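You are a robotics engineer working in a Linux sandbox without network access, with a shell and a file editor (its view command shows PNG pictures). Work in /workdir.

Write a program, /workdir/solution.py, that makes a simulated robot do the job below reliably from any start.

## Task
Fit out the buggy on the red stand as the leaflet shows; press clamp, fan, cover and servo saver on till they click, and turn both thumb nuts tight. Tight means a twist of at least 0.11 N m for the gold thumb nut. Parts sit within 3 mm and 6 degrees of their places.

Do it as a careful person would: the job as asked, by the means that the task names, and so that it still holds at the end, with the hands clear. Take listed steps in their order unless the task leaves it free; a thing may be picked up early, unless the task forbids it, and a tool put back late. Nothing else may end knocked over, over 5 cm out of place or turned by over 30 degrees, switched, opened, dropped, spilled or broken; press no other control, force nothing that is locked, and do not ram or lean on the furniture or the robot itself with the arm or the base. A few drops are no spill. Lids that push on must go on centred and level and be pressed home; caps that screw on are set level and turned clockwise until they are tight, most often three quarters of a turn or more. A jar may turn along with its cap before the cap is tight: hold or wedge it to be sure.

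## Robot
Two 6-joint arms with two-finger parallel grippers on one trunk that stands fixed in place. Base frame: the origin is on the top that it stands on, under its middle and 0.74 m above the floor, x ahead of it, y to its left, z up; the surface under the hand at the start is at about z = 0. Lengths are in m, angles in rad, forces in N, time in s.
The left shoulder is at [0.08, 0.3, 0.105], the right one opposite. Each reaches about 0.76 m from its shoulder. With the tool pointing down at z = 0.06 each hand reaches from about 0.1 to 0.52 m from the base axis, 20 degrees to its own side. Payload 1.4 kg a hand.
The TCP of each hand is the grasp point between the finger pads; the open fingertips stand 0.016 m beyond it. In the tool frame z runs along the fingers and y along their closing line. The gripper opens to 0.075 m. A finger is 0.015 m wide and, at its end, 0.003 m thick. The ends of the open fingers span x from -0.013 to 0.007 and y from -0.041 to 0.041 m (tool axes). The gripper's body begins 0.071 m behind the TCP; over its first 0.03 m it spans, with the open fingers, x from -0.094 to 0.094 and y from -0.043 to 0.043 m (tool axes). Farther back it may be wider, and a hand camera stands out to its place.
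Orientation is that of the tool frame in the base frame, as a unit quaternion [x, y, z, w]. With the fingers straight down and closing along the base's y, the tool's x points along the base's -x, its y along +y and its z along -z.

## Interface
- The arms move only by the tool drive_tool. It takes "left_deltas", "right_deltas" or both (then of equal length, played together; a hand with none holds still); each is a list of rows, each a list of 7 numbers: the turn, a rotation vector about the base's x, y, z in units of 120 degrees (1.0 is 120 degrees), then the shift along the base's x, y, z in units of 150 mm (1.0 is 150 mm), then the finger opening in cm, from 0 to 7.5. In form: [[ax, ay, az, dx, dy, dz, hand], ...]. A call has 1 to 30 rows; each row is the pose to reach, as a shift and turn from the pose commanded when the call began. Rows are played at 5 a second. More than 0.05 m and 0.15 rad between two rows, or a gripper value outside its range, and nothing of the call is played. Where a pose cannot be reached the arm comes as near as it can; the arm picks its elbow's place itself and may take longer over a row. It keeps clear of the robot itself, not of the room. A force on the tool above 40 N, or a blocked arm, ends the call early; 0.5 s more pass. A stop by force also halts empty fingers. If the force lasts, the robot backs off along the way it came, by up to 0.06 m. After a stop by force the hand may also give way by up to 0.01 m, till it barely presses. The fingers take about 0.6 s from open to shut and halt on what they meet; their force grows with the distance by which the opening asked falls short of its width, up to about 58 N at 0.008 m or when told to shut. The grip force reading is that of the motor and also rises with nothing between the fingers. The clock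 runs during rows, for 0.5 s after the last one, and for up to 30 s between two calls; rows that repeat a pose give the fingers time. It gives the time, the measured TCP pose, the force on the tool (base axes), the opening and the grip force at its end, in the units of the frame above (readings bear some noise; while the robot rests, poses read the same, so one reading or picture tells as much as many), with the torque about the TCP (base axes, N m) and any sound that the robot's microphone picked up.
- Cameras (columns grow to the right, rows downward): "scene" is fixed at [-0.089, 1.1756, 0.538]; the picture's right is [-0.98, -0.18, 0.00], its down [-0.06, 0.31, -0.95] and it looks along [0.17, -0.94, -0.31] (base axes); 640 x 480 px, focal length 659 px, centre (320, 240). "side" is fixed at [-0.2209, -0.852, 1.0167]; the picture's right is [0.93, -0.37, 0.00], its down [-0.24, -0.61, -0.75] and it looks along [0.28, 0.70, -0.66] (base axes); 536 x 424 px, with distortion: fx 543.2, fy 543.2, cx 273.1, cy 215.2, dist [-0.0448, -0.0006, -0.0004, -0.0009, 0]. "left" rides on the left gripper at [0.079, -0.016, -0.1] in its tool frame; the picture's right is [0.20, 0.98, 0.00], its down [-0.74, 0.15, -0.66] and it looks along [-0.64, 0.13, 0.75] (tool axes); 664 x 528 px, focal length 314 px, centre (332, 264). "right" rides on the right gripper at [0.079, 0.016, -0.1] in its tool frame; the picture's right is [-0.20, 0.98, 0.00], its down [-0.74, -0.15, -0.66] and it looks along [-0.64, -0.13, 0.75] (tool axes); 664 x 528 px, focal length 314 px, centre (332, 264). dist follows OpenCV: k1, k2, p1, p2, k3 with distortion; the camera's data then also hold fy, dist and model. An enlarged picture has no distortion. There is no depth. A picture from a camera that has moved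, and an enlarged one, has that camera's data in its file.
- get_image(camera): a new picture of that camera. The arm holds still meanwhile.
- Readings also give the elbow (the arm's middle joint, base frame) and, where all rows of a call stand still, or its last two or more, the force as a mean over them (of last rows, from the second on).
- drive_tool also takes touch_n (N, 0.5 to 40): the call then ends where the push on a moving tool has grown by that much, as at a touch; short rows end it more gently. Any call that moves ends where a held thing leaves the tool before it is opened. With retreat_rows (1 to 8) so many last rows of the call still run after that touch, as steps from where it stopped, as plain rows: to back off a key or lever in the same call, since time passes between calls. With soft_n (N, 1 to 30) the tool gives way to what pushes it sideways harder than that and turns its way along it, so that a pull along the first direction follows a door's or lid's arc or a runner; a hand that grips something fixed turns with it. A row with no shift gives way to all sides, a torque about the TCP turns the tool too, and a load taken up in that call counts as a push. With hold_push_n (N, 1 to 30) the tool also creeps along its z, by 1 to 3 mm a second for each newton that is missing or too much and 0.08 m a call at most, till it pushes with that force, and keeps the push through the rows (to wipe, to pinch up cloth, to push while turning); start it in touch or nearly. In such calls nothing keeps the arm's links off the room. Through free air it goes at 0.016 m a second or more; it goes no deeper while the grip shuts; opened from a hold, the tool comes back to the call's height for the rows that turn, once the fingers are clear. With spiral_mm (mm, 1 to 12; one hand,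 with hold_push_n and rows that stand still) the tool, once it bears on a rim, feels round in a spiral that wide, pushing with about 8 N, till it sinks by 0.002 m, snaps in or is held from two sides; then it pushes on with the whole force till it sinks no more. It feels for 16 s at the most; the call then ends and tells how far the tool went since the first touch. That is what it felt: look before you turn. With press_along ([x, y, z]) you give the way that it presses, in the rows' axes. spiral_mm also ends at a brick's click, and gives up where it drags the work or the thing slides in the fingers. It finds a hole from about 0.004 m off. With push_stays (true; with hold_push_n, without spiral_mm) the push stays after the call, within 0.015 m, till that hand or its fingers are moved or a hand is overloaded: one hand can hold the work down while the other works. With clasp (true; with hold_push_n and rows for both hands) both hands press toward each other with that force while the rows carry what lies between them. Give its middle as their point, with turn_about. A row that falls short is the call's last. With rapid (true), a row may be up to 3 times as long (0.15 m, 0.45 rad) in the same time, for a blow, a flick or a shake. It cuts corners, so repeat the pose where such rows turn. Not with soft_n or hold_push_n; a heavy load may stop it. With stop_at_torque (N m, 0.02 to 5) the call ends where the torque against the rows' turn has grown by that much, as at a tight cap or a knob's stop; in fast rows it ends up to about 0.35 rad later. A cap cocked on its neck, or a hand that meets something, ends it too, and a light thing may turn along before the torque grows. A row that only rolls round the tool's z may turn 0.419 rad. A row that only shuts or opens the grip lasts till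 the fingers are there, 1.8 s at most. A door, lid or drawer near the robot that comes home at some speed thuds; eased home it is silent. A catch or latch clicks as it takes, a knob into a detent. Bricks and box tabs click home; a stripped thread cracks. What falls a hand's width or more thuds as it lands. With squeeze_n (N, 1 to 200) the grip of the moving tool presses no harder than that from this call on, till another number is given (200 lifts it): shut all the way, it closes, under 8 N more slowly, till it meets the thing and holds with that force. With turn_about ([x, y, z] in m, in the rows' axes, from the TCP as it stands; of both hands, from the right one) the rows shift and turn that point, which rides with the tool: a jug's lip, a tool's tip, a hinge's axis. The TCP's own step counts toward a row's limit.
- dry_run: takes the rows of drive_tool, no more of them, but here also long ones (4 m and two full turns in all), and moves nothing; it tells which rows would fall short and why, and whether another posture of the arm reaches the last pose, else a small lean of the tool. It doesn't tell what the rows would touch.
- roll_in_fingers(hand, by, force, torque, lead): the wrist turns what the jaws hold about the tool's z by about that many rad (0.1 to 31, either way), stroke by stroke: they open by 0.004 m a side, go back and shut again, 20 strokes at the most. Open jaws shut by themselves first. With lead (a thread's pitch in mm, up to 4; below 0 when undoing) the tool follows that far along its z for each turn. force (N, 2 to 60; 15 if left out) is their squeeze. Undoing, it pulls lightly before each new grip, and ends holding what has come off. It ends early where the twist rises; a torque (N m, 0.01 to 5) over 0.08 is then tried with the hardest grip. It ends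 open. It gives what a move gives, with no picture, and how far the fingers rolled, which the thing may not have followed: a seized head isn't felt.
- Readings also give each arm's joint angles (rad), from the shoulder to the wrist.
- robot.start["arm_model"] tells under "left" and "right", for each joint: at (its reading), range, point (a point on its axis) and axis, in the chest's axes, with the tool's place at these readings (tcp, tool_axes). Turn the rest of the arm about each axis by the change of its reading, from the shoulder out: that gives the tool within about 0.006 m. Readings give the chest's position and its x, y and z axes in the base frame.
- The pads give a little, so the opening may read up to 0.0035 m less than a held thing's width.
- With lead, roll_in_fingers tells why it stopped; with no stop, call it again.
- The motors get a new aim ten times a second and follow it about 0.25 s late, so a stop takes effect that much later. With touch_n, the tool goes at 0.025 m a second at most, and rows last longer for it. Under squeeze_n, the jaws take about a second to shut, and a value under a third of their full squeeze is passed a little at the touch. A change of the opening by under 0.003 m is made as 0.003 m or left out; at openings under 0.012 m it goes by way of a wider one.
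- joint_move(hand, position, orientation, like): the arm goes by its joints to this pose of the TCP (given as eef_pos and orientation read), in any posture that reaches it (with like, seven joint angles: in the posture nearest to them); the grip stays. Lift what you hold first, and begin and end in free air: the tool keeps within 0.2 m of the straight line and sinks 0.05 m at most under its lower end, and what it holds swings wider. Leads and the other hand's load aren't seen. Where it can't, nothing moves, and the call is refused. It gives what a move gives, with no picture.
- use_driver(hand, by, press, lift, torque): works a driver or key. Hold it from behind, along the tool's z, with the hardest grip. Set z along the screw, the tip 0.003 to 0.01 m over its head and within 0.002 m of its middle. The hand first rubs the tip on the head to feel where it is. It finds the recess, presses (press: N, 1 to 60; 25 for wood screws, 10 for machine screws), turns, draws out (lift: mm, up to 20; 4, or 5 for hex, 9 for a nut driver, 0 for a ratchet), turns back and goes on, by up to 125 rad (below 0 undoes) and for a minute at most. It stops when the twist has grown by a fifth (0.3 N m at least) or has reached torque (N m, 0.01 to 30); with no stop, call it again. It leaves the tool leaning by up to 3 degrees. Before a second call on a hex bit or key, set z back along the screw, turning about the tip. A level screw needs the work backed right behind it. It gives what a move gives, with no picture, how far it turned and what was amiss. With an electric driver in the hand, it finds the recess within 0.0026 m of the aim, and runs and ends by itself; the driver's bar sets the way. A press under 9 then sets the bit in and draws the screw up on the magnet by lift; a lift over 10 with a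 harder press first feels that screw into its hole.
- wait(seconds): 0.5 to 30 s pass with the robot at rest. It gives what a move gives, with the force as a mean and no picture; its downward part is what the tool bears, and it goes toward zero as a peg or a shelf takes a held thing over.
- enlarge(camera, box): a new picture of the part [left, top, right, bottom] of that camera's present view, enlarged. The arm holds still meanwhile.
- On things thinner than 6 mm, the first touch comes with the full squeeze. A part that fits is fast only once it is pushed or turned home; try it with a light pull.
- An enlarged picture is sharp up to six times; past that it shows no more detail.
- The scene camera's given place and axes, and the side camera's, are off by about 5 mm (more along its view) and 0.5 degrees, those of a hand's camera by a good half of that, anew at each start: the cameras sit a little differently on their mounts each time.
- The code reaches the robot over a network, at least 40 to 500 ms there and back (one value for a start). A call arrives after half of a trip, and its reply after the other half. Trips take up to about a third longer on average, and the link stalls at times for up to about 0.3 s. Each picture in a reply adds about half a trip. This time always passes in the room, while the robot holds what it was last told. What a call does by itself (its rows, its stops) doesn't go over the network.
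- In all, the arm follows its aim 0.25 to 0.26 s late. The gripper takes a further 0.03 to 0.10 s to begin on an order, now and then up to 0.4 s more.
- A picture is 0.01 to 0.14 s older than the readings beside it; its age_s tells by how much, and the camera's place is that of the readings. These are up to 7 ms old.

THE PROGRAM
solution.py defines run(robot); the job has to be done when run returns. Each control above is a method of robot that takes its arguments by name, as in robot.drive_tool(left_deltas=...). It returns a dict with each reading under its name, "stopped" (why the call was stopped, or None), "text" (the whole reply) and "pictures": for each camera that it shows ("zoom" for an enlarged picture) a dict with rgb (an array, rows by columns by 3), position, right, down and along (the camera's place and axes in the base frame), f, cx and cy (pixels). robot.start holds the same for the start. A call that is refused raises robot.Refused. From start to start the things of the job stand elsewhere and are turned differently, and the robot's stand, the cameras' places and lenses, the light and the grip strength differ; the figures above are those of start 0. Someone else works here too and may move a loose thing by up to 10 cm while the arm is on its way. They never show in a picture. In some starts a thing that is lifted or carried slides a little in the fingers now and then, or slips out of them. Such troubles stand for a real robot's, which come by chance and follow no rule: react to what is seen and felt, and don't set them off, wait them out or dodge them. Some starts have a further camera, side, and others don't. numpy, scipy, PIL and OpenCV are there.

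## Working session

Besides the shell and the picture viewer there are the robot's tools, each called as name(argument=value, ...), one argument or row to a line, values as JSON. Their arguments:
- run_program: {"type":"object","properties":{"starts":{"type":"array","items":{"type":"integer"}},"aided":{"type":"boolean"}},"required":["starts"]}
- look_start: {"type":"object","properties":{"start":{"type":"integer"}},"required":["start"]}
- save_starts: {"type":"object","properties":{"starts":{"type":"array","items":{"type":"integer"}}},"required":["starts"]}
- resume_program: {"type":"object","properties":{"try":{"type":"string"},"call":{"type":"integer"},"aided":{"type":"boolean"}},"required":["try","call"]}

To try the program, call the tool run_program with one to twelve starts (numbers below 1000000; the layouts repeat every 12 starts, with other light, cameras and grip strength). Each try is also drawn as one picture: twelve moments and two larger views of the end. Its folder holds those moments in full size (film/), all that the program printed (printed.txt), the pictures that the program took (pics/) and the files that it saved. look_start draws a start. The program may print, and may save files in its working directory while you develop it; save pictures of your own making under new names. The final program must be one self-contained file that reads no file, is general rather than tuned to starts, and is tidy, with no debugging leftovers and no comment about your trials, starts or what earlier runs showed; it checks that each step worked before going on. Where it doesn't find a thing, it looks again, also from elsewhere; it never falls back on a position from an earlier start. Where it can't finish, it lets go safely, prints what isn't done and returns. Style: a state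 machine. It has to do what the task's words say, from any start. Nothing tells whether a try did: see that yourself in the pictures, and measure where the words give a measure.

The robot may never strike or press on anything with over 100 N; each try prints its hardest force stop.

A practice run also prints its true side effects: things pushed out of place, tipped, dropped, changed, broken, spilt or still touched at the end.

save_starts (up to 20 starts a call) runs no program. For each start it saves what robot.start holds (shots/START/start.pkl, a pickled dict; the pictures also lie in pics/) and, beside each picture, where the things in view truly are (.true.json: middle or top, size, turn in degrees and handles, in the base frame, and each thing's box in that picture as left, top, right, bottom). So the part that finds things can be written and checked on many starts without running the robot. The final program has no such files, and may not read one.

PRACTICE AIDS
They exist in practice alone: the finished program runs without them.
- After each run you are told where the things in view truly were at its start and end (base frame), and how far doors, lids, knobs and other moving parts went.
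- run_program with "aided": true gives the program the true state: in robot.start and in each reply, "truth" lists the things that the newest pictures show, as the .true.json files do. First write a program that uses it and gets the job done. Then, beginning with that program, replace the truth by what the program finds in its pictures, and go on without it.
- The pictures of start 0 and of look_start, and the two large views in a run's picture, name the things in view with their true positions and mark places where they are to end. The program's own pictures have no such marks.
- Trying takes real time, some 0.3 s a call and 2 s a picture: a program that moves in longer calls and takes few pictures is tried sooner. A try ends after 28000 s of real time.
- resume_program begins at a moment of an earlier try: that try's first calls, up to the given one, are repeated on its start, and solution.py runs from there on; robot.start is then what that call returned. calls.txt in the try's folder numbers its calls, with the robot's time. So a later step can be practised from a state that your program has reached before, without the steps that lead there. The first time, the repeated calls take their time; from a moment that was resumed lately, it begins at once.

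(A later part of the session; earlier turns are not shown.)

```bash
cd /workdir; cat src/s9_handling.py src/s11_job.py dev/r.py src/devlog.py src/devtruth.py
```

```text
from s8_sighting import *  # DEV
from devtruth import versus  # DEV

# ----------------------------------------------------------------------------------------------------------------------
# Handwork
# ----------------------------------------------------------------------------------------------------------------------
class Lost(Trouble):
    """A part is not where it was believed to be."""


class Hand:
    """What an arm does with parts."""

    def __init__(self, bench, arm):
        self.bench, self.arm = bench, arm

    @property
    def where(self):
        """The pose of the part in the hand."""
        return self.arm.tool() @ self.arm.held

    def go(self, tool, gap=None):
        self.bench.travel(self.arm, self.arm.solve(tool)[0], gap)

    def carry(self, poses, step=0.012, force=None, point=None):
        """Leads the part through some poses; at the last one it bears with a force on a point given in its own frame."""
        point = apply(poses[-1], np.zeros(3) if point is None else point)
        self.arm.glide([where @ inv(self.arm.held) for where in poses], step, None, force, point)

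    def hover(self, where, tolerance=0.0006):
        self.carry([where])
        self.arm.settle(where @ inv(self.arm.held), tolerance)

    # Taking and leaving

    def take(self, part, hold):
        arm, kind = self.arm, part.kind
        self.go(shifted(hold.tool, hold.open_way[-1]), hold.gap)
        part.where = hold.where
        sight = arm.look([zoom_on(arm, corners_round(kind, part.where))])
        fit = fit_part(self.bench, sight, part, [0.006, 0.006, 0.001, 0.006, 0.006, 0.1], 0.05)
        if fit.score < 0.3:
            raise Lost(f'the {kind.name} is not where it was')
        part.where = sight.camera @ fit.where
        versus(part, part.where)  # DEV
        tool = part.where @ hold.grasp
        near = shifted(tool, unit(hold.open_way[0]) * min(0.01, norm(hold.open_way[0])))
        arm.glide([shifted(tool, offset) for offset in hold.open_way[::-1]] + [near])
        arm.settle(near, 0.001, 2)
        arm.glide([tool], 0.003)
        arm.settle(tool, 0.001, 2)
        miss = (inv(tool) @ arm.tool())[:3, 3]
        arm.set_grip(0)
        note('grip', miss * 1000, arm.gap * 1000, hold.width * 1000, arm.reading('gripper_force'), arm.reading('force'))  # DEV
        if abs(arm.gap + 0.0007 - hold.width) > 0.003:
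            self.leave(hold.gap, hold.open_way)
            raise Lost(f'the fingers did not close on the {kind.name} as they should')
        arm.load, arm.held = part, shifted(inv(hold.grasp), -miss * (1, 0, 1))
        tool = arm.tool()
        arm.glide([shifted(tool, offset) for offset in hold.loaded_way], 0.008)
        note('lifted', arm.gap * 1000, arm.reading('force'), (arm.tool() - tool)[:3, 3] * 1000 - hold.loaded_way[-1] * 1000)  # DEV

    def check_load(self, sight=None):
        arm = self.arm
        fit = fit_load(self.bench, sight or arm.look([zoom_on(arm, corners_round(arm.load.kind, self.where))]))
        if fit.score > 0.4:
            arm.held = arm.mount @ fit.where

    def leave(self, gap, way):
        """Opens the fingers and draws the hand back."""
        arm = self.arm
        arm.load = None
        arm.glide([arm.tool()])
        arm.set_grip(gap)
        tool = arm.tool()
        arm.glide([shifted(tool, offset) for offset in way], 0.008)

    def land(self, where, beyond=0.004):
        """Lowers the part to a pose and some way beyond; tells how far above that pose it comes to rest."""
        self.hover(shifted(where, Z * 0.003))
        self.carry([shifted(where, -Z * beyond)], 0.0015)
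        return (self.where - where)[2, 3]

    def put_down(self, hold):
        arm, part = self.arm, self.arm.load
        self.go(shifted(hold.tool, hold.loaded_way[-1]))
        self.check_load()
        self.carry([shifted(hold.where, offset) for offset in hold.loaded_way[::-1]])
        height = self.land(hold.where)
        part.where = resting(part.kind, self.where)
        note('put down', height * 1000, arm.reading('force'))  # DEV
        self.leave(hold.gap, hold.open_way)

    # Seating

    def sight_seat(self, seat):
        """Looks at the part in the hand and at its seat; gives the seat as the arm has it."""
        arm, kind = self.arm, self.arm.load.kind
        sight = arm.look([None, zoom_on(arm, np.vstack([corners_round(kind, where) for where in (seat, self.where)]))])
        self.check_load(sight)
        world = fit_buggy(self.bench, sight)
        if world is None:
            raise Trouble('the buggy is not where it was')
        arm.load.where = sight.tool @ arm.held
        versus(arm.load, arm.load.where)  # DEV
        for base in self.bench.parts:
            if base.kind.name == kind.base:
                fit = fit_part(self.bench, sight, base, [0.0005, 0.0005, 0.0003, 0.005, 0.005, 0.015])
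                base.where = sight.camera @ fit.where if fit.score > 0.5 else base.where
                versus(base, base.where)  # DEV
                seat = base.where @ inv(base.seat) @ seat
        return world @ seat

    def approach(self, hold):
        """Brings the part over its seat; gives the seat as the arm has it."""
        kind = self.arm.load.kind
        self.go(shifted(hold.tool, hold.loaded_way[-1]))
        self.check_load()
        self.carry([shifted(hold.where, offset) for offset in hold.loaded_way[:0:-1] + [Z * (kind.entry + 0.007)]])
        seat = self.sight_seat(hold.where)
        self.hover(shifted(seat, Z * (kind.entry + 0.004)), 0.001)
        return seat

    def seat(self, hold):
        """Puts the part in its place and makes it fast; the fingers stay on it."""
        kind = self.arm.load.kind
        way_in = {MOTOR: self.lay_in, CLAMP: self.clip_on, SAVER: self.slip_on, STRAP: self.strap_on, NUT: self.slip_on}
        seat = self.approach(hold)
        for _ in range(3):
            clicks = self.arm.link.clicks
            if way_in.get(kind, self.slide_in)(seat) and (kind.button is None or self.press(clicks)) or not self.comes_off():
                return
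            self.carry([shifted(self.where, Z * 0.003), shifted(seat, Z * (kind.entry + 0.007))], 0.004)
            seat = self.sight_seat(hold.where)
        raise Trouble(f'the {kind.name} does not go into its place')

    def lay_in(self, seat):
        height = self.land(shifted(seat, Z * MOTOR.rim), MOTOR.rim - MOTOR.drop + 0.001) + MOTOR.rim
        note('laid', *self.off(seat))  # DEV
        return height < MOTOR.drop + 0.003

    def clip_on(self, seat):
        height = self.land(shifted(seat, Z * CLAMP.rim), 0.006)
        note('laid', *self.off(seat))  # DEV
        return height < 0.003

    def slip_on(self, seat):
        """Taps the part on its studs, each time where its holes are the most likely to meet them, till it sinks."""
        kind = self.arm.load.kind
        guesses = np.random.default_rng(0).normal(size=(400, 3)) * (0.0013, 0.0013, 0.004 * (kind is STRAP))
        chances, bias = np.ones(len(guesses)), np.zeros(3)

        def nearness(a, b):
            return np.exp(-(norm((a - b) * (1, 1, 0.08 * (kind is STRAP))) / 0.0011) ** 2)

        for _ in range(14):
            aim = guesses[(nearness(guesses[:, None], guesses) @ chances).argmax()] - bias
            rim = seat @ flat(*aim[:2], kind.rim, aim[2])
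            above = shifted(rim, Z * 0.003)
            self.carry([shifted(self.where, Z * max(0, (above - self.where)[2, 3])), above, rim], 0.0015)
            here = inv(seat) @ self.where
            self.carry([seat @ flat(*here[:2, 3], kind.rim - 0.001, yaw_of(here))] * 2, 0.002, -Z * 3.5)
            here = inv(seat) @ self.where
            tried = np.r_[here[:2, 3], yaw_of(here)]
            note('hop', (aim + bias) * 1000, *self.off(seat))  # DEV
            if here[2, 3] < kind.rim - 0.001:
                self.carry([seat @ flat(*tried[:2], max(kind.rim - 0.005, 0), tried[2])] * 2, 0.002, -Z * 4)
                note('sunk', *self.off(seat))  # DEV
                if (self.where - seat)[2, 3] < max(kind.rim - 0.0032, 0.0015):
                    return True
            chances *= 1 - 0.75 * nearness(guesses, tried)
            bias += 0.35 * (tried - aim - bias)
        return False

    def strap_on(self, seat):
        if not self.slip_on(seat):
            return False
        here = inv(seat) @ self.where
        self.carry([seat @ flat(*here[:2, 3], 0, yaw_of(here))], 0.0015, -Z * 4)
        note('down', *self.off(seat))  # DEV
        return (self.where - seat)[2, 3] < 0.003

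    def off(self, seat):  # DEV
        return np.r_[(self.where - seat)[:3, 3] * 1000, turn_of((self.where @ inv(seat))[:3, :3]) / DEG], self.arm.reading('force')  # DEV

    def slide_in(self, seat):
        """Sets the part on the rim of its tray, dips one corner into it, slides that home and brings the rest down."""
        kind, over = self.arm.load.kind, self.arm.load.kind.corner[0] < 0
        way = np.r_[np.sign(inv(seat)[:2, :3] @ self.arm.tool()[:3, 0] + 0.01 * np.array([1, -1])), 0]
        low = np.r_[kind.corner, 0] * way
        onward = seat[:3, :3] @ way
        start = shifted(seat, Z * kind.rim - onward * 0.0024)
        rim = self.land(start)
        note('rim', *self.off(seat))  # DEV
        angles = np.clip(0.003 / (2 * np.abs(kind.corner)), 2.5 * DEG, 6 * DEG) * np.sign(low[:2])
        dip = pose(turn([-angles[1], angles[0], 0]))
        self.carry([shifted(start, Z * rim) @ dip], 0.003, -Z * 3, low)
        note('dip', *self.off(seat))  # DEV
        home = shifted(seat, onward * 0.0007 + Z * rim)
        self.carry([shifted(home, Z * kind.rim) @ dip], 0.001, onward * 1.8 - Z * 2, low)
        note('slid', *self.off(seat))  # DEV
        self.carry([shifted(home, Z * (kind.rim - 0.002)), home], 0.002, onward * 1.8 - Z * 4)
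        note('level', *self.off(seat))  # DEV
        self.carry([shifted(seat, Z * rim)], 0.001, -Z * 4)
        note('down', *self.off(seat))  # DEV
        return kind.button is not None or (self.where - seat)[2, 3] - rim < 0.4 * kind.rim

    def press(self, clicks):
        """Pushes the part straight down, harder and harder; tells whether it has clicked."""
        where, button, link = self.where, self.arm.load.kind.button, self.arm.link
        for force in range(9, 50, 6):
            if link.clicks > clicks or self.arm.reading('force')[2] > 31:
                break
            self.carry([where] * 2, 0.001, -Z * force, button * (1, 1, 0))
            note('press', force, *self.off(where))  # DEV
        self.carry([where] * 2, 0.001)
        return link.clicks > clicks

    def comes_off(self):
        """Tries the part with a pull that is too light to lift the buggy."""
        where = self.where
        self.carry([shifted(where, Z * 0.005)], 0.002)
        note('pull', *self.off(where))  # DEV
        if (self.where - where)[2, 3] > 0.002:
            return True
        self.carry([where], 0.002)
        return False
from s9_handling import *  # DEV

# ----------------------------------------------------------------------------------------------------------------------
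# The job, as a state machine: each state is a method that returns the next one
# ----------------------------------------------------------------------------------------------------------------------
STEPS = [(kind, seat) for kind in KIT for seat in kind.seats]
MOST_SETBACKS = 8


class Job:
    def __init__(self, link):
        self.bench = Bench({hand: Arm(link, hand) for hand in HANDS})
        self.step, self.setbacks = 0, 0
        self.part, self.hand, self.holds = None, None, None

    def run(self, state=None):
        state = state or self.locate
        while state:
            try:
                state = self.entering(state)  # DEV
                state = state and state()
            except Trouble as trouble:
                note('TROUBLE', trouble)  # DEV
                self.setbacks += 1
                state = self.recover if self.setbacks <= MOST_SETBACKS else self.give_up

    def entering(self, state):  # DEV
        return state  # DEV

    def options(self, where, seated=False):
        return [Options(self.bench.planned_space(arm, self.part), self.part.kind, where, seated)
                for arm in self.bench.arms.values()]

    def choose(self):
        if self.step == len(STEPS):
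            return self.finish
        kind, seat = STEPS[self.step]
        loose = [part for part in self.bench.parts if part.kind is kind and part.seat is None]
        if not loose:
            return self.search
        self.part = loose[0]
        move = next_move(self.bench, self.part, self.options(self.part.where), self.options(seat, True))
        if move is None:
            raise Trouble(f'there is no way to take the {kind.name}')
        *self.holds, self.direct = move
        first, last = self.holds  # DEV
        note('MOVE', kind.name, first.arm.hand, first.cost, np.arccos(min(1, -first.tool[2, 2])) / DEG, '>', last.cost, np.arccos(min(1, -last.tool[2, 2])) / DEG, self.direct or last.where[:2, 3] * 1000, 'tip', apply(first.grasp, TIP) * 1000, 'w', first.width * 1000)  # DEV
        self.hand = Hand(self.bench, self.holds[0].arm)
        return self.take

    def take(self):
        self.hand.take(self.part, self.holds[0])
        return self.seat if self.direct else self.stage

    def stage(self):
        self.hand.put_down(self.holds[1])
        return self.choose

    def seat(self):
        self.hand.seat(self.holds[1])
        return self.release

    def release(self):
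        hold = self.holds[1]
        self.part.where = hold.where
        self.hand.leave(hold.gap, hold.open_way)
        return self.check

    def check(self):
        arm, part = self.hand.arm, self.part
        sight = arm.look([None, zoom_on(arm, corners_round(part.kind, part.where, 0.02))])
        fit_buggy(self.bench, sight)
        fit = fit_part(self.bench, sight, part, [0.002] * 3 + [0.03] * 3)
        part.seat, part.where = part.where, sight.camera @ fit.where
        versus(part, part.where)  # DEV
        self.step, self.setbacks = self.step + 1, 0
        return self.choose

    def recover(self):
        arm = self.hand.arm
        if arm.load and arm.gap > self.holds[0].width - 0.004:
            self.hand.carry([shifted(self.hand.where, Z * 0.03)])
            return self.seat if self.direct else self.stage
        arm.load = None
        arm.glide([shifted(arm.tool(), Z * 0.02)])
        self.bench.parts.remove(self.part)
        return self.search

    def give_up(self):
        return None

    def finish(self):
        return None
"""experiment runner: logging link, checkpoints, aided survey"""
import sys,os,pickle,time,copyreg,glob,traceback
sys.path[:0]=['/workdir/src','/workdir/dev']
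import devlog
from s9_handling import *
from devtruth import *
from f1 import BB
from x import true_parts
np.set_printoptions(precision=4,suppress=True,linewidth=170)
def kind_named(n): return next(k for k in KIT if k.name==n)
copyreg.pickle(Kind,lambda k:(kind_named,(k.name,)))
def start_no(): return int(os.getcwd().split('start')[-1])
def nolink(): return None
class LogLink(Link):
    def __init__(s,robot,n=0):
        super().__init__(robot);s.log=[None]*n;s.seen={};s.truth=None;s.chassis=BB(start_no());s.take(robot.start)
        devlog.LINK=s;devlog.F=open('out.txt','w');devlog.T0=time.time()
    def __reduce__(s): return nolink,()
    def take(s,r):
        if r.get('truth'):
            s.truth=r['truth']
            for t in s.truth:
                if kind_of(t): s.seen[t['name'],tuple(t['centre']) if 'gold' in t['name'] else 0]=t
                if t['name']=='buggy chassis': s.chassis=flat(*t['centre'][:2],0,(t['yaw']+90)*DEG)@flat(0,-.009)
    def call(s,name,**k):
        t=time.time();r=super().call(name,**k);s.take(r)
        s.log.append(dict(n=len(s.log)+1,name=name,args=k,r={a:b for a,b in r.items() if a!='pictures'},dt=time.time()-t))
        if r.get('heard') or r.get('stopped'): note('   HEARD',r.get('heard'),r.get('stopped'))
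        if 'out of reach' in r['text']: note('   REACH',r['text'].split('as far as the arm can')[1].split('\n')[0])
        return r
    def save(s): pickle.dump(s.log,open('log.pkl','wb'))
def checkpoint(L,state,tag=''):
    L.call('wait',seconds=.5);pickle.dump(state,open(f'ck{len(L.log)}.pkl','wb'));note('CHECKPOINT',tag)
def restore(robot,path):
    n=int(path.split('ck')[-1]);L=LogLink(robot,n);b=pickle.load(open(glob.glob('/workdir/runs/'+path.replace('/','_*/')+'.pkl')[0],'rb'))
    for a in getattr(b,'bench',b).arms.values(): a.link=L
    return L,b
def fresh(robot,hands=HANDS):
    L=LogLink(robot);A={h:Arm(L,h) for h in HANDS};b=Bench(A)
    for a in A.values(): a.origin=inv(BB(start_no()))
    for h in hands: calibrate(b,A[h])
    b.parts=sorted([Part(k,w) for k,w in true_parts(list(L.seen.values()),start_no())],key=lambda p:KIT.index(p.kind))
    note([p.kind.name for p in b.parts]);return L,b
def opts(b,p,where,seated=False): return [Options(b.planned_space(a,p),p.kind,where,seated) for a in b.arms.values()]
def lean(h): return round(np.degrees(np.arccos(min(1,-h.tool[2,2]))))
def fetch(b,p,seat):
    """takes the part up, by way of staging; gives the hand and the hold at the seat"""
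    for n in range(5):
        first,last,direct=next_move(b,p,opts(b,p,p.where),opts(b,p,seat,True))
        note('MOVE',p.kind.name,first.arm.hand,first.cost,lean(first),'>',last.cost,lean(last),direct or last.where[:2,3]*1000,'tip',apply(first.grasp,TIP)*1000,'w',first.width*1000)
        h=Hand(b,first.arm);h.take(p,first)
        if direct: return h,last
        h.put_down(last)
def part(b,kind): return next(p for p in b.parts if p.kind is kind and p.seat is None)
def done(h,hold):
    p=h.arm.load;p.where=p.seat=flat(*p.kind.seats[np.argmin([norm((s-hold.where)[:3,3]) for s in p.kind.seats])][:3,3],yaw_of(hold.where));h.leave(hold.gap,hold.open_way)
    s=h.arm.look([None,zoom_on(h.arm,corners_round(p.kind,p.where,.02))]);fit_buggy(h.bench,s)
    f=fit_part(h.bench,s,p,[.002]*3+[.03]*3);versus(p,s.camera@f.where)
from s11_job import *
class Aided(Job):
    stop=None;marks=('choose','seat')
    def entering(s,state):
        n=state.__name__
        if s.stop and s.stop(s,n): checkpoint(devlog.LINK,(s.__dict__,n),f'{n} {s.step}');return None
        if n in s.marks and not getattr(s,'resumed',0): checkpoint(devlog.LINK,(s.__dict__,n),f'{n} {s.step}')
        s.resumed=0;return state
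    def locate(s):
        for a in s.bench.arms.values(): a.origin=inv(BB(start_no()))
        for a in s.bench.arms.values(): calibrate(s.bench,a)
        return s.search
    def search(s):
        L=devlog.LINK;b=s.bench
        if b.parts:
            a=s.hand.arm;a.look([None]);T=L.truth
        else: T=list(L.seen.values())
        for k,w in true_parts(T,start_no()):
            if sum(p.kind is k for p in b.parts)<len(k.seats) and all(p.kind is not k or norm(p.middle-w[:3,3])>.015 for p in b.parts): b.parts.append(Part(k,w));note('found',k.name,w[:3,3]*1000)
        if not any(p.kind is STEPS[s.step][0] for p in b.parts): return None
        return s.choose
def go_on(robot,path=None,stop=None,cls=Aided,step=None):
    """runs the job from a checkpoint ('013/ck45') or from the start"""
    if path:
        n=int(path.split('ck')[-1]);L=LogLink(robot,n);D=pickle.load(open(glob.glob('/workdir/runs/'+path.replace('/','_*/')+'.pkl')[0],'rb'))
        if isinstance(D,Bench): job=cls.__new__(cls);job.bench=D;job.step=job.setbacks=0;name='choose'
        else: job=cls.__new__(cls);job.__dict__.update(D[0] if isinstance(D[0],dict) else D[0].__dict__);name=D[1]
        for a in job.bench.arms.values(): a.link=L
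        job.resumed=1
        if step is not None: job.step=step
    else: L=LogLink(robot);job=cls(L);name='locate'
    cls.stop=staticmethod(stop) if stop else None
    try: job.run(getattr(job,name))
    except Exception: traceback.print_exc(file=devlog.F)
    finally: L.save()
    return job
"""development log: note() goes to out.txt in the run's folder, show() saves a fit"""
import numpy as np, time, sys
F=None;LINK=None;T0=time.time();PICS=True
def fmt(v):
    if isinstance(v,np.ndarray) and v.ndim==0: v=v.item()
    if isinstance(v,np.ndarray): return '['+' '.join(fmt(x) for x in v)+']'
    if isinstance(v,(float,np.floating)): return f'{v:.2f}'.rstrip('0').rstrip('.') if abs(v)<3 else f'{v:.1f}'
    return str(v)
def count(): return len(LINK.log) if LINK else 0
def note(*a):
    if F: print(count(),f'{time.time()-T0:.0f}s',*map(fmt,a),file=F,flush=True)
def show(fit,tag=''):
    if F and F is not sys.stdout and PICS and fit.matches:
        import cv2
        from t2 import drawfit,bright
        v=fit.matches[-1][0].view
        cv2.imwrite(f'fit{count():04d}{tag.replace(" ","_")}.jpg',drawfit(bright(v.rgb),fit,v),[1,80])
"""truth from aided runs, for the development log only"""
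from s7_grasps import *
import devlog
KEY={'silver':MOTOR,'clamp':CLAMP,'orange':CONTROLLER,'fan':FAN,'purple':RECEIVER,'clear':COVER,'banded':SERVO,'saver':SAVER,'pack':PACK,'strap':STRAP,'gold':NUT}
MID={MOTOR:(4.6,0,18),CLAMP:(0,0,17),CONTROLLER:(0,0,11.5),FAN:(0,0,5.5),RECEIVER:(0,0,8),COVER:(0,0,9.5),SERVO:(0,0,21),SAVER:(0,8.5,6),PACK:(0,0,12),STRAP:(0,0,7),NUT:(0,0,6)}
def kind_of(t): return next((v for n,v in KEY.items() if n in t['name']),None) if 'size' in t else None
def versus(part,where):
    """believed middle minus true middle, in the chassis' frame"""
    L=devlog.LINK
    if not L or not getattr(L,'truth',None): return
    m=apply(where,np.array(MID[part.kind])*MM);O=inv(L.chassis)
    c=[(apply(O,t['centre']),t) for t in L.truth if kind_of(t) is part.kind]
    if c:
        p,t=min(c,key=lambda x:norm(x[0]-m));yaw=t['yaw']+(0 if part.kind is MOTOR else 90)-yaw_of(L.chassis)/DEG
        note('   truth',part.kind.name,'at',p*1000,'yaw',wrap(yaw,360.),'tilt',t.get('tilt'),'| error',(m-p)*1000,wrap(yaw_of(where)/DEG-yaw,360/part.kind.turns))
```

View /workdir/pics/layouts.png

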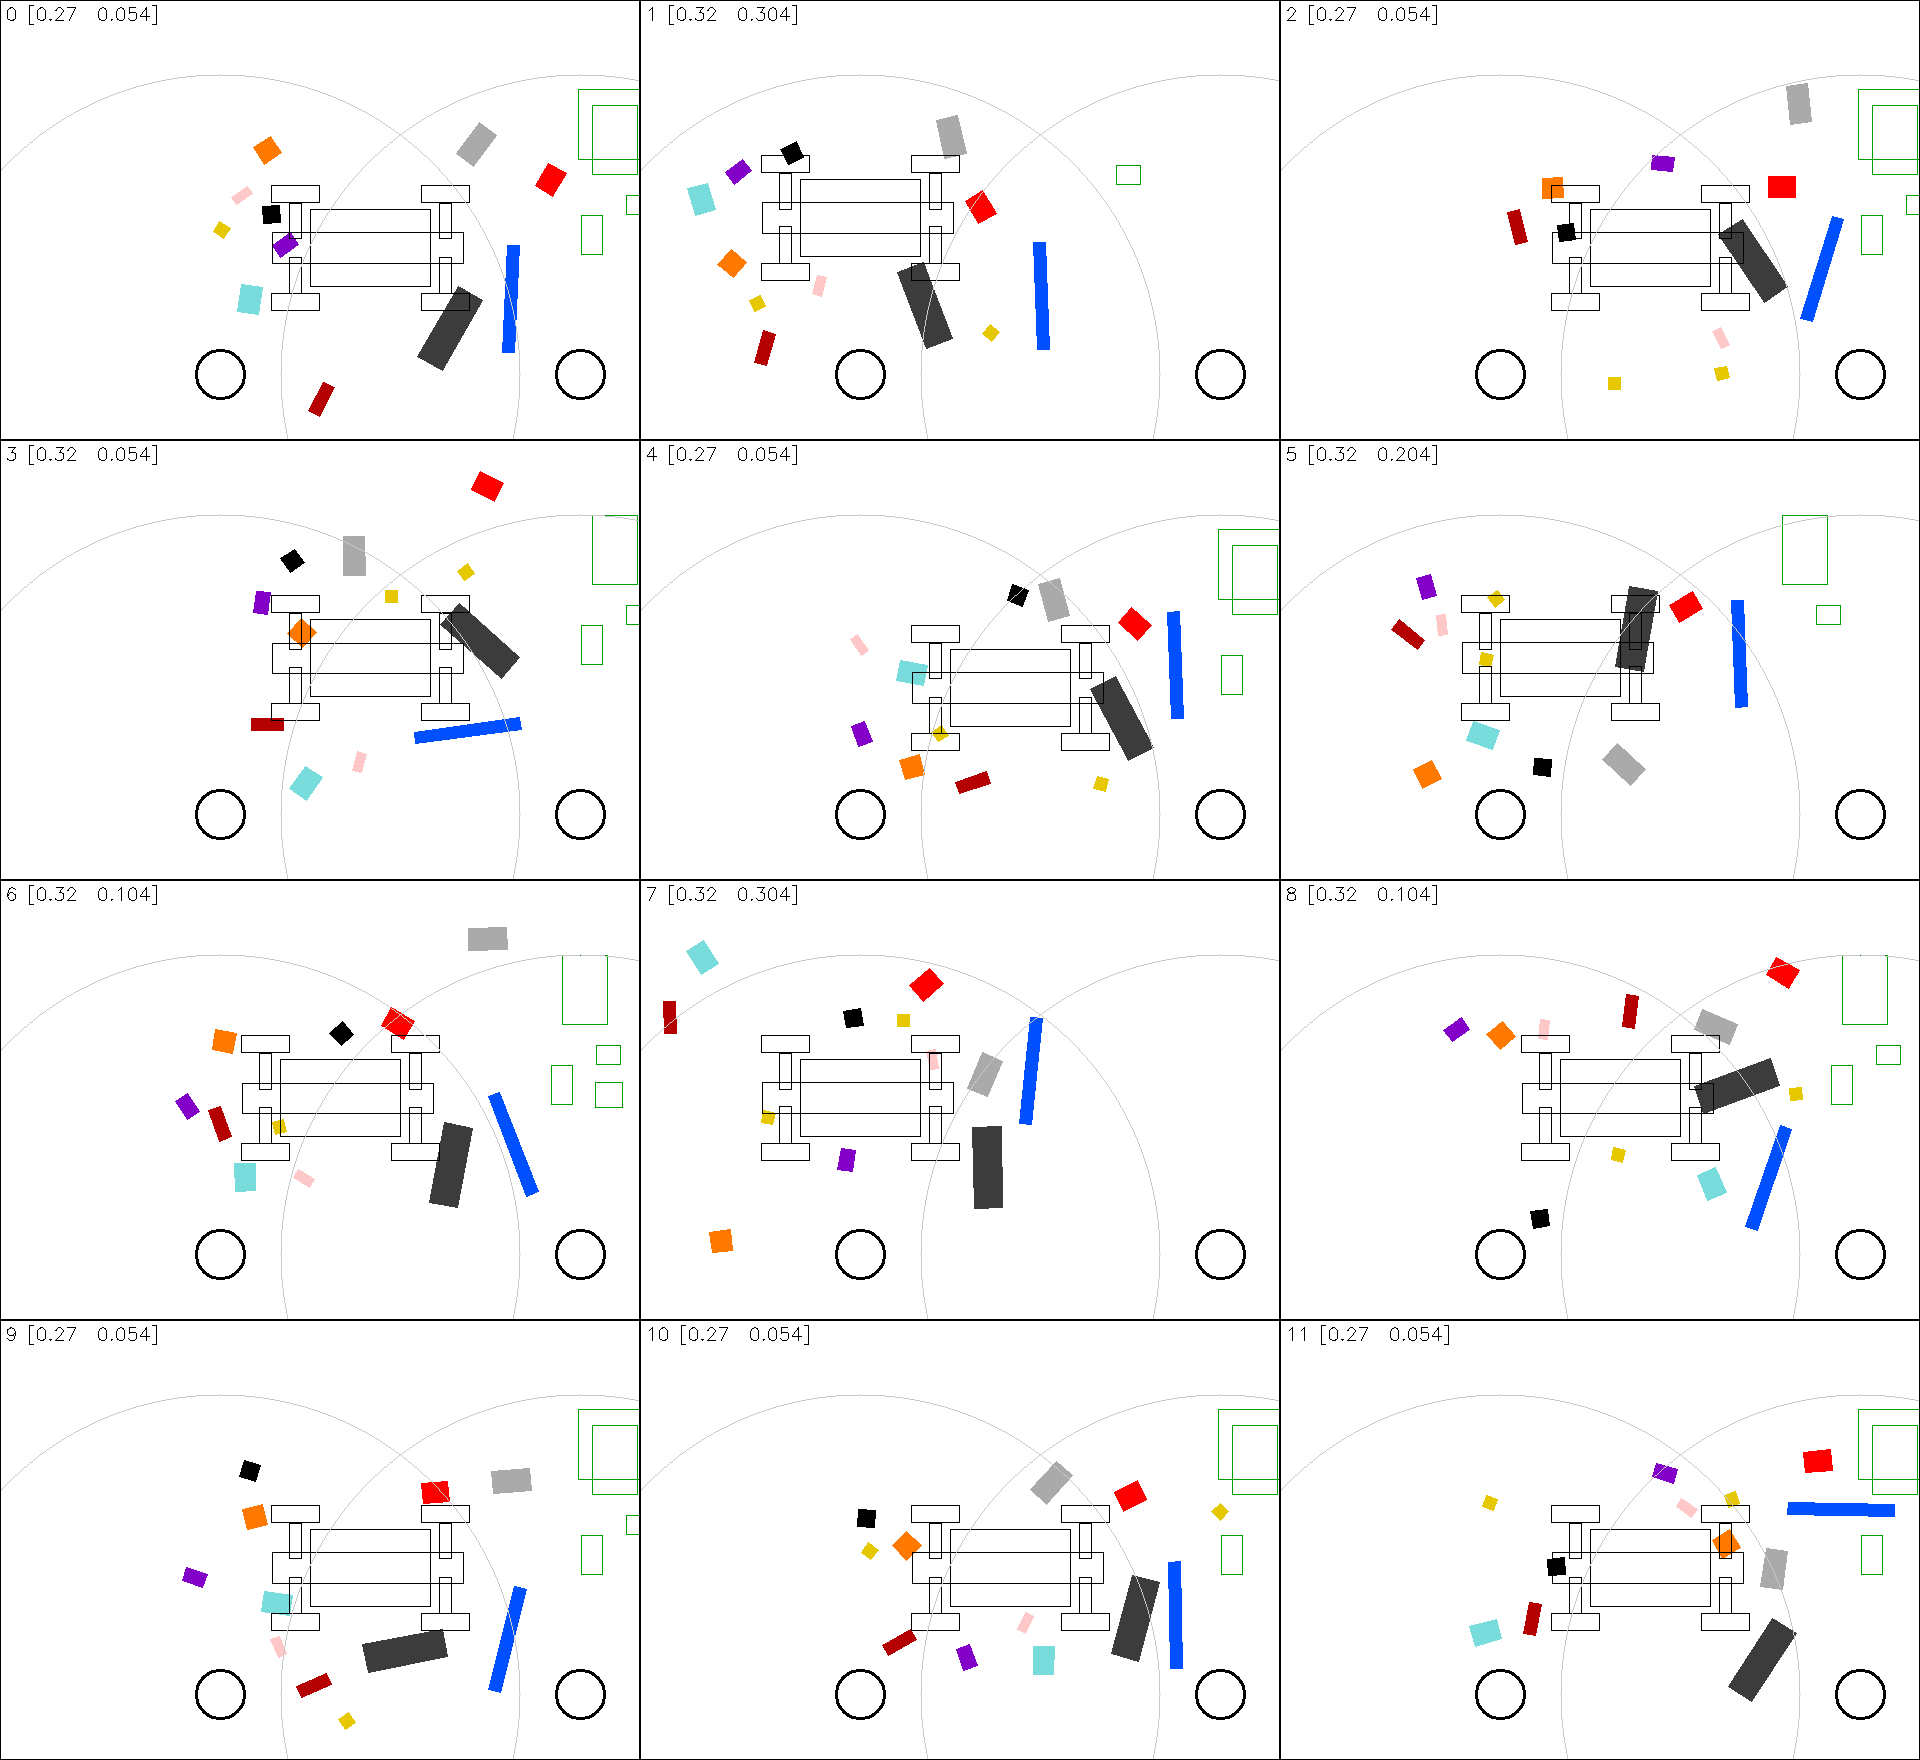

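```bash
cd /workdir; cat solution.py; ls runs/024_start11 runs/024_start11/film; grep -v "^.* buggy\|truth" runs/024_start11/out.txt | tail -40; cat dev/t2.py dev/x.py dev/f1.py dev/l.py dev/m.py dev/dry.py
```

```text
import sys; sys.path.insert(0,'/workdir/dev')
from r import *
def run(robot):
    j=go_on(robot,'023/ck244',lambda j,n:j.step==10 and n=='release' or j.setbacks>2)
    a=j.hand.arm;L=a.link
    def tr(): return [(t['centre'],t['yaw'],t.get('tilt'),t.get('foot_top_z')) for t in L.truth if 'gold' in t['name'] or 'strap' in t['name']]
    note(tr(),a.q)
    for k in range(3):
        r=L.call('roll_in_fingers',hand=a.hand,by=6.3,force=15,torque=.15,lead=.8);note(r['text'].split('right_eef' if a.hand=='left' else 'xxx')[0],r['text'][-400:],tr())
    L.save()
runs/024_start11:
calls.txt
ck250.pkl
ck260.pkl
ck276.pkl
ck287.pkl
ck297.pkl
film
film.png
fit0247p.jpg
fit0252p.jpg
fit0262l.jpg
fit0265b.jpg
fit0265l.jpg
fit0275b.jpg
fit0275p.jpg
fit0279p.jpg
fit0289l.jpg
fit0292b.jpg
fit0292l.jpg
log.pkl
out.txt
pics
printed.txt
solution.py

runs/024_start11/film:
00_0s.png
01_31s.png
02_64s.png
03_89s.png
04_125s.png
05_155s.png
06_206s.png
07_257s.png
08_318s.png
09_398s.png
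10_492s.png
11_649s.png
left_force: [-0.4, 0.5, 0.3]
left_mean force: [-0.32, 0.5, -0.51]
left_wrist_torque: [0.01, 0.0, -0.01]
left_opening: 0.0
left_gripper_force: 0.0
left_joint angles: [1.031, 0.621, 0.0, 1.089, 1.484, 1.609, 0.452]
left_elbow: [0.1492, 0.151, 0.32]
 ight_mean force: [0.02, -0.19, -0.15]
right_wrist_torque: [0.03, 0.03, 0.0]
right_opening: 0.026
right_gripper_force: 0.1
right_joint angles: [-0.901, -0.304, 0.0, 1.203, 1.299, 1.593, 0.003]
right_elbow: [0.0238, -0.2541, 0.357]
chest position: [-0.0001, 0.0001, 0.1049]
chest axes: [[1.0, 0.0, 0.0], [0.0, 1.0, 0.0], [0.0, 0.0, 1.0]]
fingers rolled: 0.0
strokes: 0
stopped: the grip shut on nothing [([0.233, 0.044, 0.074], -90.0, 0, [0.067, 0.081]), ([0.234, -0.036, 0.08], -160.0, 0, [0.074, 0.086]), ([0.384, -0.087, 0.006], 109.0, 0, [0.0, 0.012])]
300 87s    HEARD None the jaws are shut, and hold nothing
300 87s clock: 648.4
left_eef_pos: [0.2406, -0.0258, 0.1063]
left_orientation: [0.286, 0.958, 0.033, -0.007]
left_force: [0.1, 0.3, -0.8]
left_mean force: [-0.25, 0.69, -0.4]
left_wrist_torque: [0.01, 0.0, -0.01]
left_opening: 0.0
left_gripper_force: 0.1
left_joint angles: [1.031, 0.621, 0.0, 1.089, 1.484, 1.609, 0.452]
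left_elbow: [0.1492, 0.151, 0.32]
 e: [-0.01, -0.27, -0.02]
right_wrist_torque: [-0.01, -0.02, 0.0]
right_opening: 0.026
right_gripper_force: 0.0
right_joint angles: [-0.901, -0.304, 0.0, 1.203, 1.299, 1.593, 0.003]
right_elbow: [0.0238, -0.2541, 0.357]
chest position: [-0.0001, 0.0001, 0.1049]
chest axes: [[1.0, 0.0, 0.0], [0.0, 1.0, 0.0], [0.0, 0.0, 1.0]]
fingers rolled: 0.0
strokes: 0
stopped: the jaws are shut, and hold nothing [([0.233, 0.044, 0.074], -90.0, 0, [0.067, 0.081]), ([0.234, -0.036, 0.08], -160.0, 0, [0.074, 0.086]), ([0.384, -0.087, 0.006], 109.0, 0, [0.0, 0.012])]
import sys,json,pickle,glob,os,time
sys.path[:0]=['/workdir/src','/workdir/dev']
from s4_vision import *
from mont import mont
np.set_printoptions(precision=4,suppress=True,linewidth=170)
def load(f):
    p=json.load(open(f[:-4]+'.json'));p={k:(np.array(v) if isinstance(v,list) else v) for k,v in p.items()}
    p['rgb']=cv2.imread(f)[...,::-1].copy();p['file']=f;return p
def camT(p): return pose(squared_up(np.array([p['right'],p['down'],p['along']]).T),p['position'])
def readq(r,h):
    a=r[h+'_joint angles'];s=-1 if h=='left' else 1
    return np.array([s*a[0],a[1],a[3],a[4],s*(a[5]-np.pi/2),s*a[6]])
def readT(r,h): return pose(Rotation.from_quat(r[h+'_orientation']).as_matrix(),r[h+'_eef_pos'])
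def bright(rgb,s=1,g=0.7):
    im=(255*np.clip(np.asarray(rgb,float)[...,::-1]/255.,0,1)**g).astype(np.uint8)
    return cv2.resize(im,None,fx=s,fy=s,interpolation=cv2.INTER_CUBIC) if s!=1 else im
def draw(im,view,shape,where,others=(),s=1,col=(0,255,0),allsolids=True):
    """all visible edges as thin dots"""
    if allsolids and shape.exact<len(shape.solids):
        if not hasattr(shape,'full'): shape.full=Shape([(COLOUR_NAMES[c],v/MM) for c,v in zip(shape.colour,shape.solids)])
        shape=shape.full
    ends=shape.corners[shape.edges]
    facing=np.einsum('ijk,ik->ij',shape.normals,inv(where)[:3,3]-ends[:,0])>0
    seen=apply(where,ends[(facing[:,0]!=facing[:,1])|(facing.all(1)&shape.sharp)])
    L=norm(seen[:,1]-seen[:,0])*view.f*s/np.maximum(seen[:,:,2].mean(1),.04)
    P=np.vstack([a+(b-a)*((np.arange(int(l/3)+1)+.5)/(int(l/3)+1))[:,None] for (a,b),l in zip(seen,L)])
    P=P[(P[:,2]>.01)&view.inside(view.project(P))]
    d=cast([(shape,where),*others],unit(P))[0];P=P[d>norm(P)-0.0004]
    uv=np.rint((view.project(P)+.5)*s-.5).astype(int).clip(0,np.array(im.shape[1::-1])-1)
    im[uv[:,1],uv[:,0]]=col
    return im
def drawfit(im,fit,view,s=1):
    for o,miss,w in fit.matches:
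        if o.view is not view: continue
        p=(view.project(apply(fit.where,o.points))+.5)*s-.5
        for a,ww,pl in zip(np.rint(p).astype(int),w,o.plain):
            cv2.circle(im,tuple(int(x) for x in a),1,((255,255,0) if pl else (0,255,0)) if ww>.12 else ((255,0,255) if pl else (0,0,255)),-1)
    return im
def ortho(view,cam,origin,u,v,ur,vr,s=4.0,grid=10,gain=1.0):
    U,V=np.meshgrid(np.arange(ur[0],ur[1],1/s)+.5/s,np.arange(vr[1],vr[0],-1/s)-.5/s)
    P=(np.asarray(origin)+U[...,None]*np.asarray(u)+V[...,None]*np.asarray(v))/1000
    uv=view.project(apply(inv(cam),P.reshape(-1,3))).reshape(U.shape+(2,)).astype(np.float32)
    im=bright(cv2.remap(view.rgb,uv,None,cv2.INTER_CUBIC)*gain)
    if grid:
        o=im.copy()
        for a in range(int(np.ceil(ur[0]/grid))*grid,int(ur[1]),grid):
            x=int((a-ur[0])*s);cv2.line(o,(x,0),(x,im.shape[0]),(0,255,0) if a%(5*grid) else (0,255,255),1)
        for a in range(int(np.ceil(vr[0]/grid))*grid,int(vr[1]),grid):
            y=int((vr[1]-a)*s);cv2.line(o,(0,y),(im.shape[1],y),(0,255,0) if a%(5*grid) else (0,255,255),1)
        im=cv2.addWeighted(im,.75,o,.25,0)
        st=grid if grid*s>=34 else 2*grid if grid*s>=17 else 5*grid
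        for a in range(int(np.ceil(ur[0]/st))*st,int(ur[1]),st): cv2.putText(im,str(a),(int((a-ur[0])*s)-10,12),0,0.38,(0,255,255),1)
        for a in range(int(np.ceil(vr[0]/st))*st,int(vr[1]),st): cv2.putText(im,str(a),(2,int((vr[1]-a)*s)+4),0,0.38,(0,255,255),1)
    return im
def shots(run):
    """groups of pictures taken from one pose: dict(cam, pics, last, truth, cmd)"""
    log=pickle.load(open(run+'/log.pkl','rb'));out=[];cur={};files=[f for f in sorted(glob.glob(run+'/pics/*.png'),key=lambda f:int(os.path.basename(f).split('_')[0])) if not os.path.basename(f).startswith('000_')]
    for e in log:
        if e['name'] not in('get_image','enlarge'): cur={};continue
        c=e['args']['camera'];f=files.pop(0)
        if c not in cur:
            cur[c]=dict(cam=c,pics=[],last=e['last'],truth={},cmd=e['cmd'],n=e['n']);out.append(cur[c])
        cur[c]['pics'].append(load(f))
        for t in e['r'].get('truth',[]): cur[c]['truth'].setdefault(t['name'],[]).append(t)
    return out
def bundle(builder,params,free,data,iters=3,reaches=(6,3),extra=None,verbose=True):
    """data: list of dict(views, where, others, spread); refines params[free] and each where"""
    from scipy.optimize import least_squares
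    for it in range(iters):
        shape=builder(params);rows=[]
        base=shape.corners.copy();dC=[]
        for k in free:
            p=dict(params);p[k]+=0.01;dC.append((builder(p,True)-base)/0.01)
        n=len(free);H=np.eye(n)/4.0**2;g=np.zeros(n);sc=[]
        for d in data:
            f=Fit(d['views'],shape,d.get('guess',d['where']),d.get('spread',[.01]*3+[.05]*3),d.get('others',()),reaches,start=d['where'],count=900);d['where']=f.where;d['fit']=f;sc.append(f.score)
            A=[];b=[];w=[]
            for o,miss,wt in f.matches:
                S=o.slopes(f.where);e=shape.edges[o.edge]
                A.append(np.c_[S,np.array([((c[e[:,0]]*(1-o.t)+c[e[:,1]]*o.t)*S[:,:3]).sum(1) for c in dC]).T]);b.append(miss);w.append(wt)
            if not A: continue
            A=np.vstack(A);b=np.concatenate(b);w=np.concatenate(w)*.3;M=A.T@(A*w[:,None]);v=A.T@(w*b)
            Pr=np.diag(1/np.square(d.get('spread',[.01]*3+[.05]*3)));K=np.linalg.inv(M[:6,:6]+Pr);v[:6]-=Pr@step_of(inv(d.get('guess',f.where))@f.where)
            H+=M[6:,6:]-M[6:,:6]@K@M[:6,6:];g+=v[6:]-M[6:,:6]@K@v[:6]
        dx=np.linalg.solve(H,g);sd=np.sqrt(np.diag(np.linalg.inv(H)))
        for k,x in zip(free,dx): params[k]+=float(np.clip(x,-1.5,1.5))
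        if verbose: print('score',np.mean(sc).round(3),np.min(sc).round(3),'step',np.abs(dx).max().round(3))
    print(', '.join(f'{k}={params[k]:.2f}' + (f'(±{s:.2f})' if s>0.08 else '') for k,s in zip(free,sd)))
def mk(solids,corners,rough=()):
    return np.vstack([c for _,c in list(solids)+list(rough)])*MM if corners else Shape(solids,rough)
"""experiment helpers on top of src"""
import sys,os,pickle,time
sys.path[:0]=['/workdir/src','/workdir/dev']
from s6_arm import *
from f1 import BB
np.set_printoptions(precision=4,suppress=True,linewidth=170)
def start_no(): return int(os.getcwd().split('start')[-1])
class LogLink(Link):
    def __init__(s,robot): super().__init__(robot);s.log=[];s.arms={};s.npic=0
    def call(s,name,**k):
        t=time.time();r=super().call(name,**k)
        s.log.append(dict(n=len(s.log)+1,name=name,args=k,r={a:b for a,b in r.items() if a!='pictures'},cmd={h:a.commanded.copy() for h,a in s.arms.items()},last={a:b for a,b in s.state.items() if a not in('pictures','truth')},dt=time.time()-t))
        return r
    def save(s): pickle.dump(s.log,open('log.pkl','wb'))
def setup(robot):
    L=LogLink(robot);A={h:Arm(L,h) for h in HANDS};L.arms=A;O=inv(BB(start_no()))
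    for a in A.values(): a.origin=O
    things=[(BUGGY,np.eye(4)),(FURNITURE,np.eye(4)),(MAST,O)]+[(ARM_FOOT,O@flat(.06,.3*s)) for s in(1,-1)]
    return L,A,things
def space(A,h,things,gap=OPEN,load=None):
    o=A['right' if h=='left' else 'left'];return Space(A[h],things,np.vstack(arm_spheres(o.hand,o.frames(o.q),OPEN)),gap,load)
def best_view(a,sp,cams,margin=.03,rand=None):
    q,m=a.solve(cams@inv(a.mount));q=q[m>.06]
    if not len(q): return None
    cost=joint_span(q-a.q)+.1*q[:,4]**2 if rand is None else rand.random(len(q))
    q=q[np.argsort(cost)][:300];ok=sp.all(q)>margin
    return q[ok][0] if ok.any() else None
def go(a,sp,q,margin=.025):
    w=sp.route(a.q,q,margin)
    if w is None: print('no route');return False
    a.follow(w[1:]);return True
def mount_fit(a,sight):
    sh=hand_shape(round(sight.gap/MM));g=inv(camera_mount(a.hand))
    c=sorted([best_shift(sight.views[0],sh,shifted(g,Z*d*MM),reach=20) for d in(-9,-6,-3,0,3,6,9)],key=lambda x:-x[1])[:3]
    f=max([Fit(sight.views,sh,g,[.004]*3+[.006]*3,(),(12,6,3,3),start=w) for w,_ in c],key=lambda f:f.score);a.mount=inv(f.where);return f.score
def register(a,s,learn=True):
    g=inv(s.camera);C=a.doubt(s);o=[s.hand];best=None
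    if len(a.fixes)<3:
        m=unit(apply(g,BUGGY.middle))
        c=sorted([best_shift(s.views[0],BUGGY,pose(turn(m*k*2.5*DEG))@g,o,reach=60) for k in range(-4,5)],key=lambda x:-x[1])[:3]
    else: c=[best_shift(s.views[0],BUGGY,g,o,reach=24)]
    for w,sc in c:
        f=Fit(s.views,BUGGY,g,C*9,o,(16,10,6,3,3),start=w)
        if best is None or f.score>best.score: best=f
        if f.score>.7: break
    if best.score>.6:
        if learn: a.learn(s.q,best)
        s.camera=inv(best.where);s.located=True
    return best
from t2 import load,bright,draw,drawfit,ortho,mont,bundle,mk
import glob
def sights(run):
    """data.pkl entries with their pictures"""
    log=pickle.load(open(run+'/log.pkl','rb'));D=pickle.load(open(run+'/data.pkl','rb'))
    files=[f for f in sorted(glob.glob(run+'/pics/*.png'),key=lambda f:int(os.path.basename(f).split('_')[0])) if not os.path.basename(f).startswith('000_')]
    of={e['n']:files.pop(0) for e in log if e['name'] in('get_image','enlarge')}
    for d in D:
        n=d['n'];d['files']=[]
        while n in of: d['files'].insert(0,of[n]);n-=1
        d['last']=log[d['n']-1]['last']
    return D
KEY={'silver':MOTOR,'clamp':CLAMP,'orange':CONTROLLER,'fan':FAN,'purple':RECEIVER,'clear':COVER,'banded':SERVO,'saver':SAVER,'pack':PACK,'strap':STRAP,'gold':NUT}
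def true_parts(truth,start):
    """(kind, world pose) from truth entries"""
    O=inv(BB(start));out=[]
    for t in truth:
        k=next((v for n,v in KEY.items() if n in t['name']),None)
        if k is None or 'size' not in t: continue
        c=t['centre'];z=t['foot_top_z'][0]
        if k is MOTOR: W=flat(c[0],c[1],z,t['yaw']*DEG)@flat(-.007,0)
        else:
            W=flat(c[0],c[1],z,(t['yaw']+90)*DEG)
            if k is SAVER: W=W@flat(0,-.0085)
            if k is CLAMP and t['tilt']>45: W=W@CLAMP.rests[1]
        out.append((k,O@W))
    return out
PARK={'left':np.array([.9,-.3,1.2,1.3,0,0]),'right':np.array([-.9,-.3,1.2,1.3,0,0])}
def calibrate(A,h,things,n=6,f=None):
    a=A[h];sp=space(A,h,things);rng=np.random.default_rng(1)
    for k in range(n):
        if k<2: cams=cameras_facing(np.array([0,0,.05]),[.3,.33],np.radians([65,75,85]),np.radians(np.arange(0,360,30)));q=best_view(a,sp,cams,.05)
        else:
            cams=cameras_facing(np.array([rng.uniform(-.06,.06),rng.uniform(-.1,.1),.05]),[.2,.24,.3],np.radians([40,55,70,85]),np.radians(np.arange(0,360,30)));q=best_view(a,sp,cams,.04,rng)
        if q is None or not go(a,sp,q): continue
        s=a.look([None,[166,0,498,264]])
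        if k==0: print('mount',mount_fit(a,s),file=f);s.camera=a.tool(s.q)@a.mount
        pred=s.camera;fit=register(a,s)
        print(h,k,round(fit.score,2),(step_of(inv(pred)@s.camera)*1000).round(1),file=f,flush=True)
def checkpoint(L,A,extra=None):
    L.call('wait',seconds=.5)
    pickle.dump((len(L.log),{h:{k:v for k,v in a.__dict__.items() if k!='link'} for h,a in A.items()},extra),open(f'ck{len(L.log)}.pkl','wb'));print('checkpoint',len(L.log))
def resume(robot,path):
    n,D,extra=pickle.load(open('/workdir/runs/'+path,'rb'));L=LogLink(robot);L.log=[None]*n;A={}
    for h in HANDS: A[h]=Arm.__new__(Arm);A[h].__dict__.update(D[h]);A[h].link=L
    L.arms=A;O=A['left'].origin
    return L,A,[(BUGGY,np.eye(4)),(FURNITURE,np.eye(4)),(MAST,O)]+[(ARM_FOOT,O@flat(.06,.3*s)) for s in(1,-1)],extra
def down(p,yaw): return pose(rot(2,yaw)@DOWN,p)
from t2 import *
BC={0:(.27,.054),1:(.32,.304),2:(.27,.054),3:(.32,.054),4:(.27,.054),5:(.32,.204),6:(.32,.104),7:(.32,.304),8:(.32,.104),9:(.27,.054),10:(.27,.054),11:(.27,.054)}
def BB(i): return flat(BC[i%12][0],BC[i%12][1]-.009)
def undist(p):
    if p.get('dist') is None: return p
    K=np.array([[p['f'],0,p['cx']-.5],[0,p['fy'],p['cy']-.5],[0,0,1]]);q=dict(p);q['rgb']=cv2.undistort(p['rgb'],K,p['dist']);return q
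def wire(im,p,solids,M,s,col=(0,255,0)):
    sh=Shape(solids);v=View(p);W=inv(camT(p))@M
    for (a,b),sharp,n in zip(sh.edges,sh.sharp,sh.normals):
        f=n@(inv(W)[:3,3]-sh.corners[a])>0
        if not sharp and f[0]==f[1]: continue
        P=apply(W,sh.corners[[a,b]])
        if P[:,2].min()<.05: continue
        u=((v.project(P)+.5)*s).astype(int);cv2.line(im,tuple(map(int,u[0])),tuple(map(int,u[1])),col,1)
FURN=[prism('any',[(220,0),(345,265),(420,0)],1,-190,210),block('any',(146,266),(-463,-343),(0,76)),block('any',(-110,100),(-480,-335),(0,30)),block('any',(-400,420),(-900,350),(-1,0))]
ROB=[disc('any',2,95,0,35,(-10,0)),rod('any',(-10,0,50),(-200,0,550),36)]+mirrored([block('any',(24,96),(200,400),(0,4)),disc('any',2,76,0,140,(60,300))],1)
if __name__=='__main__':
    exec(sys.argv[1]);ims=[]
    for i,c in L:
        p=undist(load(f'shots/{i}/pics/000_{c}.png'));s=960/p['rgb'].shape[1];im=bright(p['rgb'],s)
        wire(im,p,FURN,BB(i),s);wire(im,p,ROB,np.eye(4),s,(0,0,255))
        st=pickle.load(open(f'shots/{i}/start.pkl','rb'))
        for h in HANDS:
            F=link_frames(h,readq(st,h));u=(View(p).project(apply(inv(camT(p)),np.array([f[:3,3] for f in F])))*s).astype(np.int32);cv2.polylines(im,[u],False,(255,0,255),1)
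        ims.append(im)
    mont(ims,'pics/a.png',2,960)
"""l.py RUN A B names... : readings and truth for calls A..B"""
import pickle,sys,glob
L=pickle.load(open(glob.glob(f'/workdir/runs/{sys.argv[1]}_*')[0]+'/log.pkl','rb'));h=sys.argv[4]
for e in L[int(sys.argv[2])-1:int(sys.argv[3])]:
    r=e['r'];T=[(t['centre'],t.get('yaw'),t.get('tilt')) for n in sys.argv[5:] for t in r.get('truth',[]) if n in t['name']]
    print(e['n'],e['name'][:5],r.get(h+'_eef_pos'),r.get(h+'_opening'),r.get(h+'_force'),r.get('heard',''),str(T).replace(', ',' '))
import sys,glob,cv2
sys.path.insert(0,'/workdir/dev')
from mont import mont
n=int(sys.argv[1]);fs=sys.argv[2:];ims=[]
for f in fs:
    im=cv2.imread(f);cv2.putText(im,f.split('/')[-1][:24],(5,22),0,.7,(0,255,255),2);ims.append(im)
mont(ims,'/workdir/pics/a.png',n,min(664,1920//n))
"""runs solution.py against a start's saved readings till its first call, to catch slips of the pen"""
import sys,os,pickle
i=sys.argv[1];os.makedirs(f'/tmp/dry_start{i}',exist_ok=True);os.chdir(f'/tmp/dry_start{i}')
class R:
    Refused=KeyError;start=pickle.load(open(f'/workdir/shots/{int(i)%12}/start.pkl','rb'))
    def __getattr__(s,n): print('first call:',n);sys.stdout.flush();os._exit(0)
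g={};exec(open('/workdir/solution.py').read(),g);g['run'](R());print(open('out.txt').read() if os.path.exists('out.txt') else '')
```

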